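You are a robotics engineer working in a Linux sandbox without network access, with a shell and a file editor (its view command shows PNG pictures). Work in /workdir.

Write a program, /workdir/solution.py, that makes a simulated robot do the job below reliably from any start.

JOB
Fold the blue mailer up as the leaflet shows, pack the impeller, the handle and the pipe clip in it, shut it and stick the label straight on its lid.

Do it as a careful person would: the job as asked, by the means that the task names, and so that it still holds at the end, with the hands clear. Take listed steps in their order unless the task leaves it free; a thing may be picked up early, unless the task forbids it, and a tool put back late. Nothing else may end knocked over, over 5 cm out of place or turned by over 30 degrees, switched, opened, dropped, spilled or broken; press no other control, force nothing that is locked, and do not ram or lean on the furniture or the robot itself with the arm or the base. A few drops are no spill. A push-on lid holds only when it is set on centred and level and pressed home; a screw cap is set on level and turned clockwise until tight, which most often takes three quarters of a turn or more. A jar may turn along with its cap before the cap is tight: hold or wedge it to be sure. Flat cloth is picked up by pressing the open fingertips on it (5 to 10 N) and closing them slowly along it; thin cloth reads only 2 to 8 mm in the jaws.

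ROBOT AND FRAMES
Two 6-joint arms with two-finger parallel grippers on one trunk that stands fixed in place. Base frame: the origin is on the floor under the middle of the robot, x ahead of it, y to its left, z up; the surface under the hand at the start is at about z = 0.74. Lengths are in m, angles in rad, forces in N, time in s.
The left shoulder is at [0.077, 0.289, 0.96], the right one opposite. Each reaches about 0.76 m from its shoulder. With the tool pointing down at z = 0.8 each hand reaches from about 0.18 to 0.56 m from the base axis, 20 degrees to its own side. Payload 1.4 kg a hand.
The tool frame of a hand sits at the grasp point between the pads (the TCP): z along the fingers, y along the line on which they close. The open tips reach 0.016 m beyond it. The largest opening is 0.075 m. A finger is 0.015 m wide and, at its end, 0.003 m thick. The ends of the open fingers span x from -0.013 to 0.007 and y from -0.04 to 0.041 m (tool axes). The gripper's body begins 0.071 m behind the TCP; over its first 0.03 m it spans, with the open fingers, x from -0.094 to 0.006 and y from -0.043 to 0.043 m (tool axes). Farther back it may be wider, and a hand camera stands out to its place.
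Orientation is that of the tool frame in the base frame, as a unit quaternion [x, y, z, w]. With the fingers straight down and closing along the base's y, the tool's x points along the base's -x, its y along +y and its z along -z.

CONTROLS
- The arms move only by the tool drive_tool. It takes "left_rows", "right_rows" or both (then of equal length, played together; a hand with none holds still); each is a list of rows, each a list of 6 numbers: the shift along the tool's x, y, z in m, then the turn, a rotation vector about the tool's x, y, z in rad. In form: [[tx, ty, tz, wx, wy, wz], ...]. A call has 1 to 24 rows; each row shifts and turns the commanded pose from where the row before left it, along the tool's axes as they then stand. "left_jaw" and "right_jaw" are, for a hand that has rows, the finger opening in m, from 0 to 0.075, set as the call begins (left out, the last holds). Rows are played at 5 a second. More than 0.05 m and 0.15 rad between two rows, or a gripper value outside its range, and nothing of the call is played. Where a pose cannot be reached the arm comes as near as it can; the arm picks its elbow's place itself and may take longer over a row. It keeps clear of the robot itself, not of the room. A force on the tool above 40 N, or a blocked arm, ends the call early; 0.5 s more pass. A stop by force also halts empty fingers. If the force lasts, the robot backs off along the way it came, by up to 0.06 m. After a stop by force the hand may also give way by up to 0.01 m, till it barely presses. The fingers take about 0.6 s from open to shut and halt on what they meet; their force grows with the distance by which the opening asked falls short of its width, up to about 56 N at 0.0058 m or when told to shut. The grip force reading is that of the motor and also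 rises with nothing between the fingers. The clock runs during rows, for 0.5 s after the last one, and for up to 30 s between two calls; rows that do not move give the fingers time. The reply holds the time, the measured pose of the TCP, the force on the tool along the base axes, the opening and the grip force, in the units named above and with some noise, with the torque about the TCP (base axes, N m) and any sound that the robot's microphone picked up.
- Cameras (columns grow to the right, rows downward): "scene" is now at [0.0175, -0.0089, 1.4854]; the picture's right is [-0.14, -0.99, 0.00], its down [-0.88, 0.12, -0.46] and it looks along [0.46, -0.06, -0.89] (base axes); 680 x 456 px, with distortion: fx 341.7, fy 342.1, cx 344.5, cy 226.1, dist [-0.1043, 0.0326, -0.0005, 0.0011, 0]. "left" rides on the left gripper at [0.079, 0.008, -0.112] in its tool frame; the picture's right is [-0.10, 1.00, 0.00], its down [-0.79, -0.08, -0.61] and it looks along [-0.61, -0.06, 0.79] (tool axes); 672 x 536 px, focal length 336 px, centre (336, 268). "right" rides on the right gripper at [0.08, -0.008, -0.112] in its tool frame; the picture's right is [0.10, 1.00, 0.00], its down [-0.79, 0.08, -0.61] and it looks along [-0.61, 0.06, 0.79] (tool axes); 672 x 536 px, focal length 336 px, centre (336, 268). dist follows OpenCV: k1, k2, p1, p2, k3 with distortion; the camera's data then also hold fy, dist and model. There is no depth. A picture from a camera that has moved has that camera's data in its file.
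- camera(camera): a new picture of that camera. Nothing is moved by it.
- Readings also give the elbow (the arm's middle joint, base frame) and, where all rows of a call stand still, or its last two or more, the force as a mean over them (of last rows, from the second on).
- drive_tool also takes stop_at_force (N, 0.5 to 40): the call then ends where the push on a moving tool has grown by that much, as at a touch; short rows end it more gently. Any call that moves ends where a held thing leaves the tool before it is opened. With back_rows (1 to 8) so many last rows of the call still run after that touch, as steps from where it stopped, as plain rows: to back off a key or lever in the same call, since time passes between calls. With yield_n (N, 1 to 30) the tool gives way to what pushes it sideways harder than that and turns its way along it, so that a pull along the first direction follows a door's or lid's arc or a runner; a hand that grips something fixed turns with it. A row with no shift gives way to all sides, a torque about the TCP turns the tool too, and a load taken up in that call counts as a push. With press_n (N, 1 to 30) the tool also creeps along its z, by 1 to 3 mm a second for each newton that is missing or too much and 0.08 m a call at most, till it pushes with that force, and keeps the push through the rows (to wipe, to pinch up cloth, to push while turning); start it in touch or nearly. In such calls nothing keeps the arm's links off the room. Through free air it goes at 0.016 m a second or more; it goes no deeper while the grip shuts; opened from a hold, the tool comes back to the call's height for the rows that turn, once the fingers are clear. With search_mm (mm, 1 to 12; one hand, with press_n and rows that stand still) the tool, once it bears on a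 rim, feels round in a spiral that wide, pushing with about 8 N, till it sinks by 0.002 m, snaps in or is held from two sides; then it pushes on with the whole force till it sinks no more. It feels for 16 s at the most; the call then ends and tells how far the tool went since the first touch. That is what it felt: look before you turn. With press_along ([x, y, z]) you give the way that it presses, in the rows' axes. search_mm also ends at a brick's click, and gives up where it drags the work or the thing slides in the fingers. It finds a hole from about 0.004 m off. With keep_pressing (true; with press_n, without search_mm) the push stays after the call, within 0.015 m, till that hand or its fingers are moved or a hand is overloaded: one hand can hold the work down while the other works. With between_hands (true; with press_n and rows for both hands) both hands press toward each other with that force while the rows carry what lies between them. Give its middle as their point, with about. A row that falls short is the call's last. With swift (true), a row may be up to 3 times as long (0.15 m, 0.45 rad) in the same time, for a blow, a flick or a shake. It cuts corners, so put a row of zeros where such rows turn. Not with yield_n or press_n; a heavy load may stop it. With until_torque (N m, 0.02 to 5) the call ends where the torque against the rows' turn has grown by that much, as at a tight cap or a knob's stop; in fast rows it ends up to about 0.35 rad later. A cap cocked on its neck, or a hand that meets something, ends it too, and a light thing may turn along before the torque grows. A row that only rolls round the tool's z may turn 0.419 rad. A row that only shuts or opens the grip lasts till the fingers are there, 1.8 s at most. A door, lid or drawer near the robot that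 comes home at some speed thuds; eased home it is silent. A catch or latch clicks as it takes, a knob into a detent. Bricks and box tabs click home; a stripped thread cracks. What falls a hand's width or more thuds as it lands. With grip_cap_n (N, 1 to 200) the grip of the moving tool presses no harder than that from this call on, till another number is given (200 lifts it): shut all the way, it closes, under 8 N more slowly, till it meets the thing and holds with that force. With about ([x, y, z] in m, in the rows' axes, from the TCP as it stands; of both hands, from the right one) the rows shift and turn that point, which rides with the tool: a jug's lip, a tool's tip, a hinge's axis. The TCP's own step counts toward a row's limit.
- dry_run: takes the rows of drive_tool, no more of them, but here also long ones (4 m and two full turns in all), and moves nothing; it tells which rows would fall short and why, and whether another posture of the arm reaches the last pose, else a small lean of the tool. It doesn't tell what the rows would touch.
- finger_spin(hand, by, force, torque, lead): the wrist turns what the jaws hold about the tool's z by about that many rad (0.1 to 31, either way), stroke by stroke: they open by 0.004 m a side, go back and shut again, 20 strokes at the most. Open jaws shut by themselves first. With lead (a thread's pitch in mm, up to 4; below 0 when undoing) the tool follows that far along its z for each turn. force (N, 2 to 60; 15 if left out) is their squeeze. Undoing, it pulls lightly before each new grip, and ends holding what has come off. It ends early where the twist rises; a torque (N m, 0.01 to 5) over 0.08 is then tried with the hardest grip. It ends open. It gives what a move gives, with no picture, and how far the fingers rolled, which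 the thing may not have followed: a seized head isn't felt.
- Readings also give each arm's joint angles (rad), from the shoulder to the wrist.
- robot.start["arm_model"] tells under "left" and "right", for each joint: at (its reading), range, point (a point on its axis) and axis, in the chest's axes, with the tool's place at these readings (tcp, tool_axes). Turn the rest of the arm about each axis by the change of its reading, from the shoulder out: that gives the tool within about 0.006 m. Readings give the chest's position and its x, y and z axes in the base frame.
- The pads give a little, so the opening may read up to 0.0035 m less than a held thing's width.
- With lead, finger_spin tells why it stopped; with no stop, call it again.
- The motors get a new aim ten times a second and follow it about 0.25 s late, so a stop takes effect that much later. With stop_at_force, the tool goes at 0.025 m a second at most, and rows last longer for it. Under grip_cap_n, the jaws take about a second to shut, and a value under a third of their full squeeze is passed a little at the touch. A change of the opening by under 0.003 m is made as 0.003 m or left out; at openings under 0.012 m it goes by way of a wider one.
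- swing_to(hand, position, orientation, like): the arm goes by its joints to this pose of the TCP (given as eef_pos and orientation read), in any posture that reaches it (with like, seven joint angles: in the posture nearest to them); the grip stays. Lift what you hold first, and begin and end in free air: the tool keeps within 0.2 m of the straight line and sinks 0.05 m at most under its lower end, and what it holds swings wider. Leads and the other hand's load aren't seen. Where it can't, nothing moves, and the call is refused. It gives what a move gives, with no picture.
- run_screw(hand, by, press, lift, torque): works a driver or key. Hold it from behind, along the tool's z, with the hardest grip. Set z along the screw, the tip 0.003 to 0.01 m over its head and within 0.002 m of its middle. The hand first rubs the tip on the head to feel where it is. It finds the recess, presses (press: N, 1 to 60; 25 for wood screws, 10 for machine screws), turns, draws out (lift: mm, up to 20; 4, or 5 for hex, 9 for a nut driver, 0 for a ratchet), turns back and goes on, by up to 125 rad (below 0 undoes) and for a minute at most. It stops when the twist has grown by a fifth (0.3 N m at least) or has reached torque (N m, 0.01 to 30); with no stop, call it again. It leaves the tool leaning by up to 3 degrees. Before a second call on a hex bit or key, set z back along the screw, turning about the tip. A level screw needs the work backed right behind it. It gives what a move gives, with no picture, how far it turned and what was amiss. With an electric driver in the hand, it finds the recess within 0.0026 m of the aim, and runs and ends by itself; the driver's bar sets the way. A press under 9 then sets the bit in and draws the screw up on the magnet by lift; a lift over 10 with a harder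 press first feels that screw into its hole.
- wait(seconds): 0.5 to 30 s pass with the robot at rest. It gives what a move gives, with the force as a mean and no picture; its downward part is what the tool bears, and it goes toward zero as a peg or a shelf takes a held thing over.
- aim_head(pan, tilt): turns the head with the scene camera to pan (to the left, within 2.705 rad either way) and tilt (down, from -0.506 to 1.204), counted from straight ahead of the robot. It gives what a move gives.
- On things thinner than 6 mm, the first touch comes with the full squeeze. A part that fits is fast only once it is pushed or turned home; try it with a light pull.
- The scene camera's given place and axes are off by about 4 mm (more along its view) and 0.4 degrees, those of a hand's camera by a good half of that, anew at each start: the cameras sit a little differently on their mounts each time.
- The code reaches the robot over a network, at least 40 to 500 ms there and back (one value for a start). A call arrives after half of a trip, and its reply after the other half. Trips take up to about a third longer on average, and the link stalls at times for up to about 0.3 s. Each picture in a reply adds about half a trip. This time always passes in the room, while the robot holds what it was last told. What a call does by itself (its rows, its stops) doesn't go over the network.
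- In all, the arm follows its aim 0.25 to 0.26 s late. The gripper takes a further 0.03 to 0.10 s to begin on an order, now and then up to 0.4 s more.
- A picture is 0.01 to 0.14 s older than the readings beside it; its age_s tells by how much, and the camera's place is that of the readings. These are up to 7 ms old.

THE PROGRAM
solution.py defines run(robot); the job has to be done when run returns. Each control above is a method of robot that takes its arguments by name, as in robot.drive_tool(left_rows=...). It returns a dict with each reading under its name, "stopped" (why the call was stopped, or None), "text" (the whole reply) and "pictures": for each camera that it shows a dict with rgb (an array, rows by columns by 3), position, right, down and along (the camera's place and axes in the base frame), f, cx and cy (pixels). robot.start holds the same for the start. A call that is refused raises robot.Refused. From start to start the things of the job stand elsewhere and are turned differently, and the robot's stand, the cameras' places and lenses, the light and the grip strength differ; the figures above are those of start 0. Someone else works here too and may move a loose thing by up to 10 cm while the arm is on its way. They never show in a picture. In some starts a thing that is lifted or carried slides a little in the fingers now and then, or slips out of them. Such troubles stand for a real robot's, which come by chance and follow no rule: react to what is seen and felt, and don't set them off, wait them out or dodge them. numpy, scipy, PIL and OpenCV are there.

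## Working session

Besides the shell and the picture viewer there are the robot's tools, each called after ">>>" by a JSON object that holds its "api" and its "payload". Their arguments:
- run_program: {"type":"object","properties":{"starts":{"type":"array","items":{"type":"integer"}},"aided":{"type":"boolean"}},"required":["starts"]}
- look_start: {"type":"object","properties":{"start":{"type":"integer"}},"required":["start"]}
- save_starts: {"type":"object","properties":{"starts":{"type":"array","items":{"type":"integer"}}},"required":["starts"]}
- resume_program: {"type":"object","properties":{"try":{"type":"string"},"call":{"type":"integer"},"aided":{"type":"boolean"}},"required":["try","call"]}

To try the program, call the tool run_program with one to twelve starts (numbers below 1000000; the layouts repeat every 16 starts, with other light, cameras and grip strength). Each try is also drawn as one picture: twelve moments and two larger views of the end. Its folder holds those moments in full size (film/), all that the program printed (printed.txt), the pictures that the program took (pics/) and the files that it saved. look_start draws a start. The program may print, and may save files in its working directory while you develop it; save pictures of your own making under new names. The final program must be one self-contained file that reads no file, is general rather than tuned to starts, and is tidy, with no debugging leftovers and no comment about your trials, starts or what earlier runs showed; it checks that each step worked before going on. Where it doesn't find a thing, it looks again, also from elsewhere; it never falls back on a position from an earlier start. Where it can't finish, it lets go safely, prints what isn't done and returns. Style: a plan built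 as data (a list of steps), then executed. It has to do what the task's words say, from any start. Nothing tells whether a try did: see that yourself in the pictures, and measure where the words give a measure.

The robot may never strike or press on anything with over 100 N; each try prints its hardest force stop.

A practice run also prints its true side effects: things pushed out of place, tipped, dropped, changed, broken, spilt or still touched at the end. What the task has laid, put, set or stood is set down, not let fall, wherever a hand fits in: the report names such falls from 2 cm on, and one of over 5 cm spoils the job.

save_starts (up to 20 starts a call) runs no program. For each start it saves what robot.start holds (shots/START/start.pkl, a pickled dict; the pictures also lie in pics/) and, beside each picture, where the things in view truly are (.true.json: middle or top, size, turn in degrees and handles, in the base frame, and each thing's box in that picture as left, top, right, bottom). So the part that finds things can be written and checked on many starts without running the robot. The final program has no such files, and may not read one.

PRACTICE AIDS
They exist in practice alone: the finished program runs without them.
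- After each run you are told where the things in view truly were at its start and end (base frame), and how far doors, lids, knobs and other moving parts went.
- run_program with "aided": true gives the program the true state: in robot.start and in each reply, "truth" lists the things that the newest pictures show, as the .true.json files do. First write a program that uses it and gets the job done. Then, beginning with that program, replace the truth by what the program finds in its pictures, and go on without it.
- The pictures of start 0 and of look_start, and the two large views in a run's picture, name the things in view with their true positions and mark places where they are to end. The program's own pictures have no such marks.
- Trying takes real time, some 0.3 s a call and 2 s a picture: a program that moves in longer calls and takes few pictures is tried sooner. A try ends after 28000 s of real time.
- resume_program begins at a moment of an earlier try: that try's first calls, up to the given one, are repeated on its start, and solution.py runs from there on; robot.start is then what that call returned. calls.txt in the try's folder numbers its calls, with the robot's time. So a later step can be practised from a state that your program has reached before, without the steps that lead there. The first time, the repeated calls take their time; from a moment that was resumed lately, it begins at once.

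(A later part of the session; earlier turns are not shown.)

>>> {"api": "resume_program", "payload": {"try": "074_start11", "call": 355, "aided": true}}

```text
start 11: the program ran to its end; ended at 934 s after 91 calls; force stops 0; side effects: wp mailer flap is still touched; wp mailer front is still touched; picture: runs/075_start11/film.png
truly, at the start (base frame, m): blue mailer middle [0.256, 0.042, 0.741], turned -98.0 degrees; impeller middle [0.341, 0.363, 0.748], turned -130.0 degrees; blue mailer inside top [0.26, 0.042, 0.743], turned -98.0 degrees; handle middle [0.527, 0.298, 0.748], turned 97.0 degrees; pipe clip middle [0.423, 0.427, 0.748], turned 170.0 degrees; label middle [0.232, -0.3, 0.815], turned -119.0 degrees; label feeder middle [0.264, -0.319, 0.777], turned -119.0 degrees; blue mailer right lid wing middle [0.419, -0.084, 0.741], turned to 0.0 degrees (shut 90.0, open 0.0); blue mailer right inner wall middle [0.228, -0.152, 0.741], turned to 0.0 degrees (shut 90.0, open 0.0); blue mailer right back ear middle [0.329, -0.079, 0.741], turned to 0.0 degrees (shut 90.0, open 0.0); blue mailer right wall top middle [0.234, -0.116, 0.741], turned to 0.0 degrees (shut 90.0, open 0.0); blue mailer right outer wall middle [0.239, -0.079, 0.741], turned to -0.0 degrees (shut 90.0, open 0.0); blue mailer lid middle [0.434, 0.017, 0.741], turned to -0.0 degrees (shut 90.0, open 0.0); blue mailer tuck flap middle [0.518, 0.006, 0.741], turned to -0.0 degrees (shut 90.0, open 0.0); blue mailer back wall middle [0.346, 0.03, 0.741], turned to -0.0 degrees (shut 90.0, open 0.0); blue mailer left inner wall middle [0.283, 0.237, 0.741], turned to 0.0 degrees (shut 90.0, open 0.0)
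truly, at the end (base frame, m): blue mailer middle [0.363, -0.054, 0.742], turned -86.0 degrees; blue mailer inside top [0.367, -0.054, 0.743], turned -86.0 degrees; handle middle [0.532, 0.299, 0.748], turned 96.0 degrees; label middle [0.232, -0.3, 0.815], turned -119.0 degrees; blue mailer front wall middle [0.306, -0.058, 0.775], turned to 89.1 degrees (shut 90.0, open 0.0); blue mailer left lid wing middle [0.408, 0.051, 0.864], turned to 9.1 degrees (shut 90.0, open 0.0); blue mailer right front ear middle [0.337, -0.141, 0.775], turned to 89.5 degrees (shut 90.0, open 0.0); blue mailer right inner wall middle [0.368, -0.135, 0.776], turned to 85.2 degrees (shut 90.0, open 0.0); blue mailer right outer wall middle [0.369, -0.142, 0.776], turned to 89.6 degrees (shut 90.0, open 0.0); blue mailer tuck flap middle [0.39, -0.052, 0.91], turned to 106.0 degrees (shut 90.0, open 0.0); blue mailer right wall top middle [0.369, -0.139, 0.809], turned to 94.2 degrees (shut 90.0, open 0.0); blue mailer back wall middle [0.419, -0.05, 0.776], turned to 89.8 degrees (shut 90.0, open 0.0); blue mailer lid middle [0.419, -0.05, 0.864], turned to 0.6 degrees (shut 90.0, open 0.0); blue mailer left front ear middle [0.325, 0.029, 0.775], turned to 89.5 degrees (shut 90.0, open 0.0); blue mailer left inner wall middle [0.357, 0.027, 0.776], turned to 89.2 degrees (shut 90.0, open 0.0); blue mailer left outer wall middle [0.357, 0.034, 0.776], turned to 89.6 degrees (shut 90.0, open 0.0)
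truly, parts that move: blue mailer right lid wing turns from 90 (shut) to 0 (open) degrees: 0 at the start, -5.8 to 1.6 on the way, -5.8 at the end; blue mailer right inner wall turns from 90 (shut) to 0 (open) degrees: 0 at the start, 0 to 107.9 on the way, 85.2 at the end; blue mailer right back ear turns from 90 (shut) to 0 (open) degrees: 0 at the start, 0 to 0 on the way, 0 at the end; blue mailer right wall top turns from 90 (shut) to 0 (open) degrees: 0 at the start, 0 to 99.8 on the way, 94.2 at the end; blue mailer right outer wall turns from 90 (shut) to 0 (open) degrees: -0 at the start, -0 to 90.4 on the way, 89.6 at the end; blue mailer lid turns from 90 (shut) to 0 (open) degrees: -0 at the start, -0.4 to 5.2 on the way, 0.6 at the end; blue mailer tuck flap turns from 90 (shut) to 0 (open) degrees: -0 at the start, -0 to 134.9 on the way, 106 at the end; blue mailer back wall turns from 90 (shut) to 0 (open) degrees: -0 at the start, -0 to 89.8 on the way, 89.8 at the end
== 26 let_wall_go right @355 t=729.9
== 27 carry_box left 0.4 0.06 @357 t=735.6
carried #360 l:[28.5 86.  34.6] F[0 0 2] j8.9/33 box(422,67,-1,t3) e(-14,-1,-1) back=89 front=89 lbe=90 lfe=90 li=89 lo=90 lt=91 lw=9
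== 28 let_wall_go left @360 t=741.5
== 29 hold_ridge left @362 t=748.1
  look364 left 158/213 d [-10.3  -0.2  -2. ]
hold #369 l:[-33.5 100.5  57.6] F[0 1 2] j0.0/42 box(420,64,-2) e(-7,1,-1) front=89 lbe=90 lfe=90 li=89 lo=90 lt=90 lw=9 rfe=90 rt=94
== 30 fold_tuck right @369 t=759.1
  look372 right 58/152 d [-6.4  2.   2.1]
level #377 r:[ 40.  -48.6 180.1] F[0 0 6] j2.0/54 box(418,65,-2,t10) e(-4,0,-1) front=89 lbe=90 lfe=90 li=89 lo=90 lt=90 lid=5 rt=94 tuck=87
open #379 r:[ 31.6 -48.3 159.4] F[1 0 6] j40.3/2 box(418,65,-2,t7) e(-4,0,-1) front=89 lbe=90 lfe=90 li=89 lo=90 lt=90 lid=3 rt=94 tuck=88
  arc 144 now 148 b3 shift[-11.4   0.1 -22.5] #386 r:[ 41.7 -50.  128.1] F[-2 -1  4] j40.3/2 box(419,67,-2,t10) e(-5,-2,-1) lbe=90 lfe=90 li=89 lo=90 lt=90 lid=2 ri=85 rt=94 tuck=134
  measure tuck likely 85 -> 81.1+-1.0 true ? #391 box(418,68,-2) e(-4,-1,-1) back=89 front=89 lbe=90 lfe=90 li=89 lo=90 lt=90 lw=9
== 31 fold_wing right @391 t=811.4
  look394 right 74/115 d [-1.6  0.4 -0.7]
  arc 154 now 154 b-1 shift[-6.   2.1 -1.6] #405 r:[ 36.2 -43.7 128.7] F[-3 -2  2] j0.0/41 box(385,66,-22) e(29,0,19) back=90 front=89 lfe=90 li=89 lo=90 lt=90 lw=9 rt=94 tuck=80
  measure right wing likely 89 -> None true 1.5 #411 box(383,66,-24) e(29,0,21) back=90 front=89 lfe=90 li=89 lo=90 lt=90 lw=9 tuck=80
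== 32 hold_ridge right @411 t=856.8
  look413 right 44/250 d [2.4 3.9 2.7]
hold #418 r:[ -69.4 -126.7   18.7] F[-1  0  2] j0.0/41 box(361,-26,5) e(51,92,-8) back=89 front=90 lbe=90 li=89 lo=90 lt=90 lw=9 ri=85 ro=90 rt=95
== 33 let_go left @418 t=872.6
== 34 fold_wing left @421 t=878.0
  arc 150 now 154 b-4 shift[-25.   -2.7 -23.6] #436 l:[ 23.6  45.9 121.1] F[-2  0  2] j0.0/42 box(361,-27,5) e(51,93,-8) back=89 front=90 lbe=90 li=89 lo=90 lt=90 lw=9 ri=85 ro=90 rt=94
  measure left wing likely 89 -> None true ? #442 box(361,-27,5) e(49,94,-8) back=89 front=90 lbe=90 li=89 lo=90 lt=90 ri=85 ro=90 rt=94
== 35 shut_lid left @442 t=925.3
  look445 left 7/197 d [-0.  73.7 -0.5]
  !! 446 ['left hand out of reach, approached as far as the arm can: row 5 (row 5: the arm would me
EXC Trouble('the move was cut short: out of reach') [('shut_lid', 1286), ('move', 734), ('play', 714)]
```

```bash
cd /workdir/src; wc -l *.py x/*.py; cat a_geom.py b_arm.py
```

```text
   78 a_geom.py
  135 b_arm.py
   93 c_model.py
  336 d_track.py
  106 e_rig.py
  455 f_fold.py
  100 h_shut.py
    9 mk.py
   63 mock.py
   16 rect.py
   19 sh.py
   66 z_dev.py
   25 x/com.py
   58 x/x1.py
   36 x/x2.py
   25 x/x3.py
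    1 x/x4.py
   23 x/x5.py
   38 x/x6.py
    4 x/x7.py
 1686 total
"""Fold the blue mailer, pack the three parts, shut it and stick the label on its lid."""
import cv2
import numpy as np
from scipy.ndimage import map_coordinates
from scipy.spatial.transform import Rotation

DEG = np.pi / 180
MM = 0.001
TABLE = 0.74
HANDS = ("left", "right")
SIGN = {"left": 1, "right": -1}
OTHER = {"left": "right", "right": "left"}


class Trouble(Exception):
    """A step did not go as it should."""


class Slipped(Trouble):
    """Something left the fingers during a move."""


# ---------------------------------------------------------------- poses

def turn(vector):
    return cv2.Rodrigues(np.array(vector, float))[0]


def turn_of(matrix):
    return Rotation.from_matrix(matrix[:3, :3]).as_rotvec()


def about(axis, degrees):
    return turn(np.eye(3)["xyz".index(axis)] * degrees * DEG)


def pose(place=(0, 0, 0), axes=np.eye(3)):
    out = np.eye(4)
    out[:3, :3], out[:3, 3] = axes, place
    return out


def inverse(m):
    return pose(-m[:3, :3].T @ m[:3, 3], m[:3, :3].T)


def carry(m, points):
    return points @ m[:3, :3].T + m[:3, 3]


def pivot(point, vector):
    return pose(point, turn(vector)) @ pose(-point)


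def aim(hand, heading=0, lean=0, side=0):
    """Tool axes, mirrored for the left hand. At zero the fingers point down and close along y.

    heading turns the hand inward, lean points the fingers along the heading, side points them
    across it (inward at heading 0). Degrees."""
    s = -SIGN[hand]
    return about("z", s * heading) @ about("x", s * side) @ about("y", -lean) @ np.diag([-1.0, 1, -1])


def between(a, b, step, swing):
    """Poses from a (left out) to b, at most step metres and swing radians apart."""
    shift, spin = b[:3, 3] - a[:3, 3], turn_of(a[:3, :3].T @ b[:3, :3])
    n = int(max(1, np.ceil(np.linalg.norm(shift) / step), np.ceil(np.linalg.norm(spin) / swing)))
    return [pose(a[:3, 3] + shift * k / n, a[:3, :3] @ turn(spin * k / n)) for k in range(1, n + 1)]


def sin(degrees):
    return np.sin(degrees * DEG)


def cos(degrees):
    return np.cos(degrees * DEG)


# ---------------------------------------------------------------- arms

JOINTS = [0, 1, 3, 4, 5, 6]
CHEST = np.array([0, 0, 0.96])
TIP = pose((0.002, 0, 0.016))
PALM = pose((0.006, 0, -0.068))
STIFFNESS = np.array([80, 80, 80, 10, 10, 10.0])
LAG_UP = np.array([5.7, 15, 12, 8, 9.5, 11.5]) * 1e-3
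LAG_DOWN = np.array([-5.7, -21, -14, -13, -10.5, -10.5]) * 1e-3
MOST_GIVE = 0.135
STRAIGHT_ELBOW = 0.3
LEVER = np.array([0.35, 0.4, 0.4, 0.24, 0.18, 0.05])


class Arm:
    """Kinematics of one arm, and the commands that make up for its soft, rubbing joints."""

    def __init__(self, hand, start):
        model = start["arm_model"][hand]
        self.hand = hand
        self.home = np.array(model["at"])[JOINTS]
        self.limits = np.array(model["range"])[JOINTS]
        self.limits[2, 0] = STRAIGHT_ELBOW
        self.points = np.array(model["point"])[JOINTS] + CHEST
        self.axes = np.array(model["axis"])[JOINTS]
        self.axes /= np.linalg.norm(self.axes, axis=1)[:, None]
        u, _, v = np.linalg.svd(np.array(model["tool_axes"]).T)
        self.tool = pose(np.array(model["tcp"]) + CHEST, u @ v)
        self.offset = np.zeros(6)
        self.lag_up, self.lag_down = LAG_UP.copy(), LAG_DOWN.copy()
        self.read(start)
        self.resync()

    def resync(self):
        self.sent, self.wanted = self.q.copy(), self.q.copy()
        self.way, self.load = np.zeros(6), np.zeros(6)

    def chain(self, q):
        """The TCP's pose, and a point and the axis of each joint."""
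        m, points, axes = np.eye(4), [], []
        for point, axis, angle in zip(self.points, self.axes, q - self.home):
            points.append(carry(m, point))
            axes.append(m[:3, :3] @ axis)
            m = m @ pivot(point, axis * angle)
        return m @ self.tool, np.array(points), np.array(axes)

    def jacobian(self, q, at=np.eye(4)):
        m, points, axes = self.chain(q)
        m = m @ at
        return m, np.vstack([np.cross(axes, m[:3, 3] - points).T, axes.T])

    def read(self, reply):
        q = np.array(reply[self.hand + "_joint angles"])[JOINTS]
        m, jac = self.jacobian(q)
        miss = reply[self.hand + "_eef_pos"] - m[:3, 3]
        self.q = q + jac[:3].T @ np.linalg.solve(jac[:3] @ jac[:3].T + 0.03 * np.eye(3), miss)
        self.force = np.array(reply[self.hand + "_force"])
        self.jaw = reply[self.hand + "_gripper_width"]
        self.squeeze = reply[self.hand + "_grasp_force"]

    @property
    def tip(self):
        """Where the fingertips truly are."""
        return self.chain(self.q + self.offset)[0] @ TIP

    @property
    def goal(self):
        """Where the fingertips were last meant to be."""
        return self.chain(self.wanted + self.offset)[0] @ TIP

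    def solve(self, target, q):
        """Joint readings near q that put the fingertips at target, or None. At a joint's end the tool leans a little."""
        low, high = (self.limits + [0.06, -0.06]).T
        for k in range(50):
            weight = np.repeat([1, 0.2 if k < 12 else 0.015], 3)
            m, jac = self.jacobian(q + self.offset, TIP)
            miss = np.r_[target[:3, 3] - m[:3, 3], turn_of(target[:3, :3] @ m[:3, :3].T)]
            if np.linalg.norm(weight * miss) < 3e-5 and k < 12:
                return q
            jac, free = weight[:, None] * jac, np.ones(6)
            for _ in range(2):
                step = np.linalg.solve((jac * free).T @ (jac * free) + 1e-5 * np.eye(6), (jac * free).T @ (weight * miss))
                free *= ~(((q <= low) & (step < 0)) | ((q >= high) & (step > 0)))
            if k > 12 and np.abs(step).max() < 1e-3:
                break
            q = np.clip(q + step * min(1, 0.4 / np.abs(step).max()), low, high)
        return q if np.linalg.norm(miss[:3]) < 1.5 * MM and np.linalg.norm(miss[3:]) < 16 * DEG else None

    def commands(self, path, forces, contact=TIP):
        """Joint commands that take the fingertips along the path while the hand pushes with the given forces."""
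        q, way, out = self.wanted, self.way, []
        for target, force in zip(path, forces):
            before, q = q, self.solve(target, q)
            if q is None:
                raise Trouble(f"the {self.hand} hand can't reach {np.round(target[:3, 3], 3).tolist()}")
            way = np.where(np.abs(q - before) > 4e-4, np.sign(q - before), way)
            lag = (self.lag_up * (1 + way) + self.lag_down * (1 - way)) / 2
            jac = self.jacobian(q, contact)[1][:3]
            load = jac.T @ force / STIFFNESS
            load /= max(1, np.linalg.norm(jac @ load) / MOST_GIVE)
            out.append(np.clip(q + lag + load, *(self.limits + [0.02, -0.02]).T))
        self.wanted, self.way, self.load = q, way, load
        return out

    def learn(self, before):
        """Note how far each joint trailed, and turn back those that ran too far."""
        lag, miss = self.sent - self.load - self.q, self.wanted - self.q
        slid = (miss * self.way > 0) | ((self.q - before) * self.way > 0.0015)
        up = np.clip(lag, LAG_UP - 0.012, LAG_UP + 0.015)
        down = np.clip(lag, LAG_DOWN - 0.015, LAG_DOWN + 0.012)
        self.lag_up = np.where(slid & (self.way > 0), up, self.lag_up)
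        self.lag_down = np.where(slid & (self.way < 0), down, self.lag_down)
        self.way = np.where(np.abs(miss) * LEVER > 0.0004, np.sign(miss), self.way)

    def step(self, a, b):
        m = inverse(self.chain(a)[0]) @ self.chain(b)[0]
        return np.r_[m[:3, 3], turn_of(m)]

    def hulls(self):
        """Corner points of the convex parts of the hand and the arm."""
        m, points, _ = self.chain(self.q + self.offset)
        parts = [[(x, s * (self.jaw / 2 + y), z) for z, xs, ys in FINGER for x in xs for y in ys] for s in (1, -1)]
        half = max(0.046, self.jaw / 2 + 0.026)
        parts.append([(x, y, z) for x in (-0.094, 0.01) for y in (-half, half) for z in (-0.1, -0.053)])
        parts = [carry(m, np.array(part)) for part in parts]
        ball = np.array([(x, y, z) for x in (-1, 1) for y in (-1, 1) for z in (-1, 1)]) * 0.033
        ends = [carry(m, np.array([-0.044, 0, -0.1])), *points[:0:-1]]
        parts += [np.vstack([a + ball, b + ball]) for a, b in zip(ends, ends[1:])]
        lens = carry(m, np.array([0.085, 0, -0.12]))
        return parts, np.vstack([lens + 0.7 * ball, ends[0] + 0.5 * ball])


FINGER = ((0.017, (-0.004, 0.008), (0, 0.004)), (-0.055, (-0.094, 0.009), (0, 0.025)))
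```

```bash
cd /workdir/src; cat c_model.py d_track.py
```

```text
# ---------------------------------------------------------------- the mailer

CARD = 3 * MM


def die_line():
    """Each panel of the flat blank: parent, a point and the axis of its crease, outline.

    Millimetres; x runs from the front wall to the lid, y to the left. The outline begins with the
    crease to the parent."""
    panels = {
        "base": (None, None, None, [(-56.5, -88.4), (56.5, -88.4), (56.5, 88.4), (-56.5, 88.4)]),
        "front": ("base", (-56.5, 0), (0, 1), [(-56.5, -85), (-56.5, 85), (-124, 85), (-124, -85)]),
        "back": ("base", (56.5, 0), (0, -1), [(56.5, 85), (56.5, -85), (124.5, -85), (124.5, 85)]),
        "lid": ("back", (124.5, 0), (0, -1), [(124.5, 77.5), (124.5, -77.5), (234.3, -77.5), (234.3, 77.5)]),
        "tuck": ("lid", (234.3, 0), (0, -1), [(234.3, 72.6), (234.3, -72.6), (276, -72.6), (290, -66.7),
                                              (295.8, -52.6), (295.8, 52.6), (290, 66.7), (276, 72.6)]),
    }
    ear = [(60, 85), (121, 85), (121, 111), (106, 137), (60, 137)]
    sided = {
        "outer": ("base", [(-58, 88.4), (58, 88.4), (58, 156.5), (-58, 156.5)]),
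        "top": ("{} outer", [(-54, 156.5), (54, 156.5), (54, 163.2), (-54, 163.2)]),
        "inner": ("{} top", [(-53.7, 163.2), (53.7, 163.2), (51, 228.5), (-51, 228.5)]),
        "front ear": ("front", [(-x, y) for x, y in ear]),
        "back ear": ("back", ear),
        "wing": ("lid", [(126, 77.5), (226.6, 77.5), (207, 135.7), (172, 135.7), (153, 122), (137, 102)]),
    }
    for side, s in SIGN.items():
        for name, (parent, outline) in sided.items():
            panels[f"{side} {name}"] = (parent.format(side), (0, s * outline[0][1]), (s, 0),
                                        [(x, s * y) for x, y in outline])
    return panels


class Panel:
    def __init__(self, name, parent, point, axis, outline):
        self.name, self.parent = name, parent
        if parent:
            self.point, self.axis = np.r_[point, 0] * MM, np.r_[axis, 0.0]
        self.corners = np.c_[outline, np.zeros(len(outline))] * MM
        sides = np.roll(self.corners, -1, 0) - self.corners
        self.normals = np.cross(sides, (0, 0, 1)) / np.linalg.norm(sides, axis=1)[:, None]
        self.normals *= np.sign((self.corners[0] - self.corners.mean(0)) @ self.normals[0])
        self.reach = (self.normals * self.corners).sum(1)
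        rim = []
        for k, (corner, side) in enumerate(zip(self.corners, sides)):
            n = max(1, int(np.linalg.norm(side) / 0.004))
            rim += [(*(corner + side * (i + 0.5) / n), *self.normals[k]) for i in range(n)]
        self.rim = np.array(rim)


PANELS = {name: Panel(name, *data) for name, data in die_line().items()}
CREASES = list(PANELS)[1:]


def rim_points():
    """Points along all outlines: place, outward normal, panel, whether the card is cut there."""
    rim = np.vstack([p.rim for p in PANELS.values()])
    owner = np.concatenate([np.full(len(p.rim), k) for k, p in enumerate(PANELS.values())])
    beyond = rim[:, :3] + rim[:, 3:] * 0.5 * MM
    cut = ~np.any([(beyond @ p.normals.T < p.reach).all(1) for p in PANELS.values()], 0)
    keep = ~((rim[:, 0] < -0.12) & (np.abs(rim[:, 1]) < 0.013))
    keep &= ~((np.abs(rim[:, 1]) > 0.228) & (np.abs(np.abs(rim[:, 0]) - 0.029) < 0.012))
    return rim[keep, :3], rim[keep, 3:], owner[keep], cut[keep]


def hangs_on(name, crease):
    return name is not None and (name == crease or hangs_on(PANELS[name].parent, crease))


RIM, RIM_OUT, RIM_PANEL, RIM_CUT = rim_points()
RIM_MOVED = np.array([[hangs_on(name, crease) for crease in CREASES] for name in PANELS])[RIM_PANEL]


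def panel_poses(frame, angles):
    poses = {"base": frame @ pose((0, 0, CARD / 2))}
    for name, angle in zip(CREASES, angles):
        panel = PANELS[name]
        poses[name] = poses[panel.parent] @ pivot(panel.point, panel.axis * angle)
    return poses


def first_hit(poses, eye, points):
    """Where the rays from the eye through the points first meet the card (1 is at the point)."""
    nearest = np.full(len(points), np.inf)
    for name, m in poses.items():
        panel, origin, rays = PANELS[name], (eye - m[:3, 3]) @ m[:3, :3], (points - eye) @ m[:3, :3]
        t = (np.copysign(CARD / 2, origin[2]) - origin[2]) / (rays[:, 2] + 1e-12)
        inside = ((origin + t[:, None] * rays) @ panel.normals.T < panel.reach).all(1) & (t > 0)
        nearest = np.where(inside, np.minimum(nearest, t), nearest)
    return nearest


# ---------------------------------------------------------------- seeing

class View:
    """A picture with its lens, its colours evened out, and the camera's pose."""

    def __init__(self, name, picture):
        self.name = name
        self.focus = np.array([picture["f"], picture.get("fy", picture["f"])])
        self.centre = np.array([picture["cx"], picture["cy"]])
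        self.dist = np.array(picture.get("dist", np.zeros(5)))
        axes = np.c_[picture["right"], picture["down"], picture["along"]]
        self.told = pose(picture["position"], Rotation.from_matrix(axes).as_matrix())
        self.pose = self.told
        rgb = cv2.GaussianBlur(np.asarray(picture["rgb"]).astype(np.float32), (0, 0), 0.6)
        spread = (rgb.max(2) - rgb.min(2)) / (rgb.max(2) + 1)
        grey = rgb[(spread < 0.3) & (rgb.mean(2) > 70)]
        white = np.median(grey / grey.mean(1)[:, None], 0) if len(grey) > 2000 else np.ones(3)
        self.rgb = rgb / white.astype(np.float32)
        self.blue = self.rgb[..., 2] - self.rgb[..., 0]
        self.tint = self.blue / (self.rgb[..., 2] + self.rgb[..., 0] + 20)
        self.hidden = np.zeros(self.blue.shape, np.uint8)

    @property
    def eye(self):
        return self.pose[:3, 3]

    def depth(self, points):
        return (points - self.eye) @ self.pose[:3, 2]

    def project(self, points):
        local = (points - self.eye) @ self.pose[:3, :3]
        x, y = (local[:, :2] / np.maximum(local[:, 2:], 0.005)).T
        k1, k2, p1, p2, k3 = self.dist
        r = np.minimum(x * x + y * y, 2.0)
        gain = 1 + k1 * r + k2 * r * r + k3 * r ** 3
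        flat = np.c_[x * gain + 2 * p1 * x * y + p2 * (r + 2 * x * x),
                     y * gain + p1 * (r + 2 * y * y) + 2 * p2 * x * y]
        return flat * self.focus + self.centre

    def hide(self, hulls):
        """Mark what the robot's own parts cover."""
        self.hidden[:] = 0
        for corners in hulls:
            corners = corners[self.depth(corners) > 0.015]
            if len(corners) > 2:
                outline = cv2.convexHull(np.clip(self.project(corners), -9000, 9000).astype(np.int32))
                cv2.fillConvexPoly(self.hidden, outline, 1)
        self.hidden = cv2.dilate(self.hidden, np.ones((7, 7), np.uint8))

    def weigh(self):
        """A coarse map: 1 where the picture is blue, -1 where it isn't, 0 where it can't tell."""
        self.shrink = 4 if self.name in HANDS else 2
        evidence = np.clip((self.tint - 0.17) / 0.08, -1, 1) * (1 - self.hidden)
        evidence[(evidence < 0) & (self.rgb.max(2) < 45)] = 0
        self.evidence = cv2.resize(evidence, None, fx=1 / self.shrink, fy=1 / self.shrink, interpolation=cv2.INTER_AREA)

    def paint(self, mask, corners):
        """Add a convex polygon to a mask of the coarse map's size."""
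        depth = self.depth(corners) - 0.02
        if depth.min() < 0:
            after, beyond = np.roll(corners, -1, 0), np.roll(depth, -1)
            cuts = corners + (after - corners) * (depth / (depth - beyond + 1e-12))[:, None]
            corners = np.stack([corners, cuts], 1)[np.c_[depth >= 0, depth * beyond < 0]]
        if len(corners) > 2:
            pixels = (self.project(corners) + 0.5) / self.shrink - 0.5
            cv2.fillConvexPoly(mask, np.round(pixels * 8).astype(np.int32), 1, shift=3)

    def sample(self, image, pixels, outside=0.0, order=1):
        return map_coordinates(image, [pixels[..., 1], pixels[..., 0]], order=order, cval=outside)

    def covered(self, pixels):
        return self.sample(self.hidden, pixels, 1, 0) > 0

    def blue_ends(self, pixels, normals, radius):
        """How far along each normal the blue ends, the nearest such place within radius, or nan."""
        steps = np.arange(-np.ceil(radius.max()) - 3, np.ceil(radius.max()) + 3.1, 0.5)
        line = pixels[:, None] + normals[:, None] * steps[None, :, None]
        blue, tint, covered = self.sample(self.blue, line), self.sample(self.tint, line), self.covered(line)
        n = len(steps)

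        def at(values, k):
            return values[:, 6 + k:n - 6 + k]

        inside = (at(blue, -3) + at(blue, -5)) / 2
        good = (at(tint, -4) > 0.22) & (at(tint, -6) > 0.22) & ~at(covered, -4) & ~at(covered, 4)
        good &= np.minimum(at(tint, 2), at(tint, 4)) < 0.55 * at(tint, -5)
        good &= np.minimum(at(blue, 2), at(blue, 4)) < 0.5 * inside
        slope = [at(blue, k - 1) - at(blue, k + 1) for k in (-1, 0, 1)]
        good &= (slope[1] >= slope[0]) & (slope[1] > slope[2]) & (slope[1] > 0.17 * inside)
        found = steps[6:-6] + 0.25 * (slope[0] - slope[2]) / np.minimum(slope[0] - 2 * slope[1] + slope[2], -1e-3)
        found = np.where(good & (np.abs(steps[6:-6]) <= radius[:, None]), found, np.inf)
        best = found[np.arange(len(found)), np.abs(found).argmin(1)]
        return np.where(np.isfinite(best), best, np.nan)


PLACE = np.arange(3)
ANGLE = {name: 3 + k for k, name in enumerate(CREASES)}
OFFSET = {hand: 3 + len(CREASES) + 6 * k + np.arange(6) for k, hand in enumerate(HANDS)}
MOUNT = {name: 15 + len(CREASES) + 6 * k + np.arange(6) for k, name in enumerate(HANDS + ("scene",))}
PLAY = np.array([6, 5, 7, 6, 4, 4]) * 1e-3


class Tracker:
    """A Kalman filter over the mailer's place and creases and the errors of arms and cameras.

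    It fits the outlines of the panels to the edges of the blue in a picture."""

    def __init__(self, arms):
        self.arms = arms
        sigma = np.full(MOUNT["scene"][-1] + 1, 0.3 * DEG)
        for hand in HANDS:
            sigma[OFFSET[hand]] = 0.02, 0.025, 0.025, 0.025, 0.035, 0.04
            sigma[MOUNT[hand]] = [0.002] * 3 + [0.25 * DEG] * 3
        sigma[MOUNT["scene"]] = [0.003, 0.003, 0.005] + [0.35 * DEG] * 3
        self.x, self.cov = np.zeros(len(sigma)), np.diag(sigma ** 2)
        self.seen_at = {hand: (arms[hand].q, arms[hand].load) for hand in HANDS}
        self.holder = self.held_at = None

    @property
    def frame(self):
        return pose((*self.x[:2], TABLE), turn((0, 0, self.x[2])))

    @property
    def poses(self):
        return panel_poses(self.frame, self.x[3:3 + len(CREASES)])

    def posed(self, name, *degrees):
        """The pose that a panel would have with its crease, and those of its forebears, at these angles."""
        angles, crease = self.x[3:3 + len(CREASES)].copy(), name
        for value in degrees:
            angles[CREASES.index(crease)], crease = value * DEG, PANELS[crease].parent
        return panel_poses(self.frame, angles)[name]

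    def angle(self, name):
        return self.x[ANGLE[name]] / DEG

    def doubt(self, name):
        return np.sqrt(self.cov[ANGLE[name], ANGLE[name]]) / DEG

    def loosen(self, index, sigma):
        self.cov[index, index] += np.square(sigma)

    def expect(self, name, degrees, within):
        k = ANGLE[name]
        self.cov[k, :] = self.cov[:, k] = 0
        self.x[k], self.cov[k, k] = degrees * DEG, (within * DEG) ** 2

    def shaken(self, mm, degrees):
        self.loosen(PLACE, (mm * MM, mm * MM, degrees * DEG))

    def ride(self, hand):
        """From now on the mailer moves with this hand, or with none."""
        self.holder, self.held_at = hand, hand and self.arms[hand].q

    def follow_holder(self):
        if self.holder:
            arm = self.arms[self.holder]
            before, now = (arm.chain(q + arm.offset)[0] for q in (self.held_at, arm.q))
            spin = turn_of(now[:3, :3] @ before[:3, :3].T)[2]
            self.x[:2] = (now[:3, 3] + turn((0, 0, spin)) @ (self.frame - before)[:3, 3])[:2]
            self.x[2] += spin
            self.held_at = arm.q

    def place_camera(self, view):
        """Put the view where the camera truly is; returns the axes and points of the arm's joints."""
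        mount = self.x[MOUNT[view.name]]
        view.pose = view.told @ pose(mount[:3], turn(mount[3:]))
        for hand, arm in self.arms.items():
            arm.offset = self.x[OFFSET[hand]]
        if view.name in HANDS:
            arm = self.arms[view.name]
            true, points, axes = arm.chain(arm.q + arm.offset)
            view.pose = true @ inverse(arm.chain(arm.q)[0]) @ view.pose
            return axes, points

    def prepare(self, view):
        if view.name in HANDS:
            arm, (q, load) = self.arms[view.name], self.seen_at[view.name]
            self.loosen(OFFSET[view.name], PLAY * min(1.3, 0.15 + np.linalg.norm(arm.q - q) / 0.5))
            self.loosen(OFFSET[view.name], np.minimum(0.012, 0.25 * np.abs(arm.load - load)))
            self.seen_at[view.name] = arm.q, arm.load
        self.place_camera(view)
        hulls = []
        for hand, arm in self.arms.items():
            parts, camera = arm.hulls()
            hulls += parts[:3] if hand == view.name else parts + [camera]
        view.hide(hulls)
        view.weigh()

    def outline(self, view, wanted=slice(None)):
        """The rim points that should show as edges: index, place, pixel, normal, pixels per metre."""
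        poses = self.poses
        index = np.arange(len(RIM))[wanted]
        m = np.array(list(poses.values()))[RIM_PANEL[index]]
        points = np.einsum("nij,nj->ni", m[:, :3, :3], RIM[index]) + m[:, :3, 3]
        out, face = np.einsum("nij,nj->ni", m[:, :3, :3], RIM_OUT[index]), m[:, :3, 2]
        sight = view.eye - points
        far = np.linalg.norm(sight, axis=1)
        sight /= far[:, None]
        facing = (face * sight).sum(1)
        points = points + face * np.sign(facing)[:, None] * CARD / 2
        across = np.cross(np.cross(out, face), sight)
        across *= (np.sign((across * out).sum(1)) / (np.linalg.norm(across, axis=1) + 1e-9))[:, None]
        pixels = view.project(points)
        along = view.project(points + np.cross(out, face) * MM) - pixels
        normals = along[:, ::-1] * (1, -1) / (np.linalg.norm(along, axis=1)[:, None] + 1e-9)
        scale = ((view.project(points + across * MM) - pixels) * normals).sum(1) / MM
        normals *= np.sign(scale)[:, None]
        scale = np.abs(scale)
        gap = across * (3 / (scale + 1e-9))[:, None]
        ok = (view.depth(points) > 0.03) & (np.abs(facing) > 0.12) & ~view.covered(pixels)
        ok &= np.abs(first_hit(poses, view.eye, points - gap) - 1) * far < 0.001 + 5 / (scale * np.abs(facing) + 1e-9)
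        behind = first_hit(poses, view.eye, points + gap)
        ok &= np.isinf(behind) | (RIM_CUT[index] & ((out * sight).sum(1) * CARD * scale > 1.2) & (behind > 1))
        return index[ok], points[ok], pixels[ok], normals[ok], (across * scale[:, None])[ok]

    def slopes(self, view, index, points, gain):
        """How each edge moves in the picture with each unknown."""
        moment = np.cross(points, gain)

        def turning(axes, pivots):
            return moment @ axes.T + gain @ np.cross(pivots, axes).T

        poses, jac = self.poses, np.zeros((len(index), len(self.x)))
        jac[:, :2] = gain[:, :2]
        jac[:, 2:3] = turning(np.array([[0, 0, 1.0]]), self.frame[:3, 3])
        axes = np.array([poses[n][:3, :3] @ PANELS[n].axis for n in CREASES])
        pivots = np.array([carry(poses[n], PANELS[n].point) for n in CREASES])
        jac[:, 3:3 + len(CREASES)] = turning(axes, pivots) * RIM_MOVED[index]
        if view.name in HANDS:
            jac[:, OFFSET[view.name]] = -turning(*self.place_camera(view))
        jac[:, MOUNT[view.name]] = -np.c_[gain @ view.pose[:3, :3], turning(view.pose[:3, :3].T, view.eye)]
        return jac

    def fit(self, view, wanted=slice(None), rounds=9):
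        """Update from one picture. Returns, for the rim points in view, their index and whether they match."""
        start, prior = self.x.copy(), np.linalg.inv(self.cov)
        information = prior
        for k in range(rounds):
            self.place_camera(view)
            index, points, pixels, normals, gain = self.outline(view, wanted)
            if len(index) < 8:
                return index, np.zeros(len(index), bool)
            jac, scale = self.slopes(view, index, points, gain), np.linalg.norm(gain, axis=1)
            noise = np.hypot(0.5, scale * np.where(RIM_CUT[index], 0.5, 1.2) * MM)
            spread = np.sqrt(((jac @ self.cov) * jac).sum(1)) * 0.6 ** k
            miss = view.blue_ends(pixels, normals, np.clip(3 * spread, 1.5 + 2 * noise, 45))
            ok = np.isfinite(miss)
            step, loose = np.zeros(len(start)), np.hypot(noise, 0.6 * spread)[ok]
            for _ in range(4):
                weight = 0.25 / noise[ok] ** 2 / (1 + ((miss[ok] - jac[ok] @ step) / loose) ** 2) ** 2
                weight *= (noise[ok] / loose) ** 1
                information = prior + jac[ok].T @ (weight[:, None] * jac[ok])
                step = np.linalg.solve(information, jac[ok].T @ (weight * miss[ok]) + prior @ (start - self.x))
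            self.x = self.x + step
        self.cov = np.linalg.inv(information)
        self.place_camera(view)
        return index, np.abs(np.nan_to_num(miss, nan=99)) < 0.7 + 1.5 * noise

    def overlap(self, view, k=None, steps=(0,)):
        """How well the panels cover the blue and nothing else, with unknown k changed by each of the steps."""
        poses, still = self.poses, np.zeros(view.evidence.shape, np.uint8)
        corners = {name: carry(m, PANELS[name].corners) for name, m in poses.items()}
        crease = CREASES[k - 3] if k is not None and k > 2 else None
        moving = [name for name in PANELS if crease is None or hangs_on(name, crease)]
        for name in PANELS.keys() - moving:
            view.paint(still, corners[name])
        scores = []
        for step in steps:
            if crease:
                panel = PANELS[crease]
                change = pivot(carry(poses[crease], panel.point), poses[crease][:3, :3] @ panel.axis * step)
            else:
                change = pivot(self.frame[:3, 3], (0, 0, step)) if k == 2 else pose(np.eye(3)[k or 0] * step)
            mask = still.copy()
            for name in moving:
                view.paint(mask, carry(change, corners[name]))
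            scores.append(cv2.sumElems(view.evidence * mask)[0])
        return np.array(scores)

    def surprise(self, view):
        """The one change of the place or of a crease that explains the blue best: gain, unknown, new value."""
        options = []
        for k in range(3 + len(CREASES)):
            if k < 2:
                steps = np.array([-25, -16, -10, -5, 5, 10, 16, 25]) * MM
            elif k == 2:
                steps = np.array([-9, -5, -2.5, 2.5, 5, 9]) * DEG
            else:
                steps = np.array([-100, -80, -60, -45, -33, -24, -16, -10, -5, 5, 10, 16, 24, 33, 45, 60, 80]) * DEG
                steps = steps[np.abs(self.x[k] + steps - 66 * DEG) < 80 * DEG]
            scores = self.overlap(view, k, np.r_[0, steps])
            gains = scores[1:] - scores[0] - 8 * np.log1p(steps ** 2 / self.cov[k, k]) - 10 * np.abs(steps)
            options.append((gains.max(), k, self.x[k] + steps[gains.argmax()]))
        return max(options)

    def update(self, view):
        """Update from one picture, giving up beliefs that it plainly contradicts. Returns as fit does."""
        start, cov = self.x.copy(), self.cov.copy()
        result = self.fit(view)
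        for _ in range(4):
            gain, k, value = self.surprise(view)
            if gain < 0:
                break
            kept, score = (self.x, self.cov), self.overlap(view)[0] + result[1].sum()
            start[k], cov[k, :], cov[:, k] = value, 0, 0
            cov[k, k] = (4 * MM if k < 2 else 2 * DEG if k == 2 else 5 * DEG) ** 2
            self.x, self.cov = start.copy(), cov.copy()
            other = self.fit(view)
            if self.overlap(view)[0] + other[1].sum() < score + 20:
                self.x, self.cov = kept
                self.place_camera(view)
                break
            result = other
        return result

    def find(self, view, name, low, high):
        """Search a crease's angle between two bounds; returns how many points of its outline show."""
        moved = RIM_MOVED[:, CREASES.index(name)]
        before, scores = self.angle(name), {}
        self.fit(view, ~moved, 6)
        for degrees in np.arange(low, high + 1, 1.5):
            self.x[ANGLE[name]] = degrees * DEG
            index, _, pixels, normals, gain = self.outline(view, moved)
            if len(index):
                radius = 1.5 + 2.5 * MM * np.linalg.norm(gain, axis=1)
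                near = np.nan_to_num(1 - (view.blue_ends(pixels, normals, radius) / radius) ** 2)
                scores[degrees] = (near - 0.25).sum()
        if not scores or max(scores.values()) < 3:
            self.expect(name, before, (high - low) / 4)
            return 0
        self.expect(name, max(scores, key=scores.get), 3)
        index, match = self.fit(view)
        return int(match[moved[index]].sum())
```

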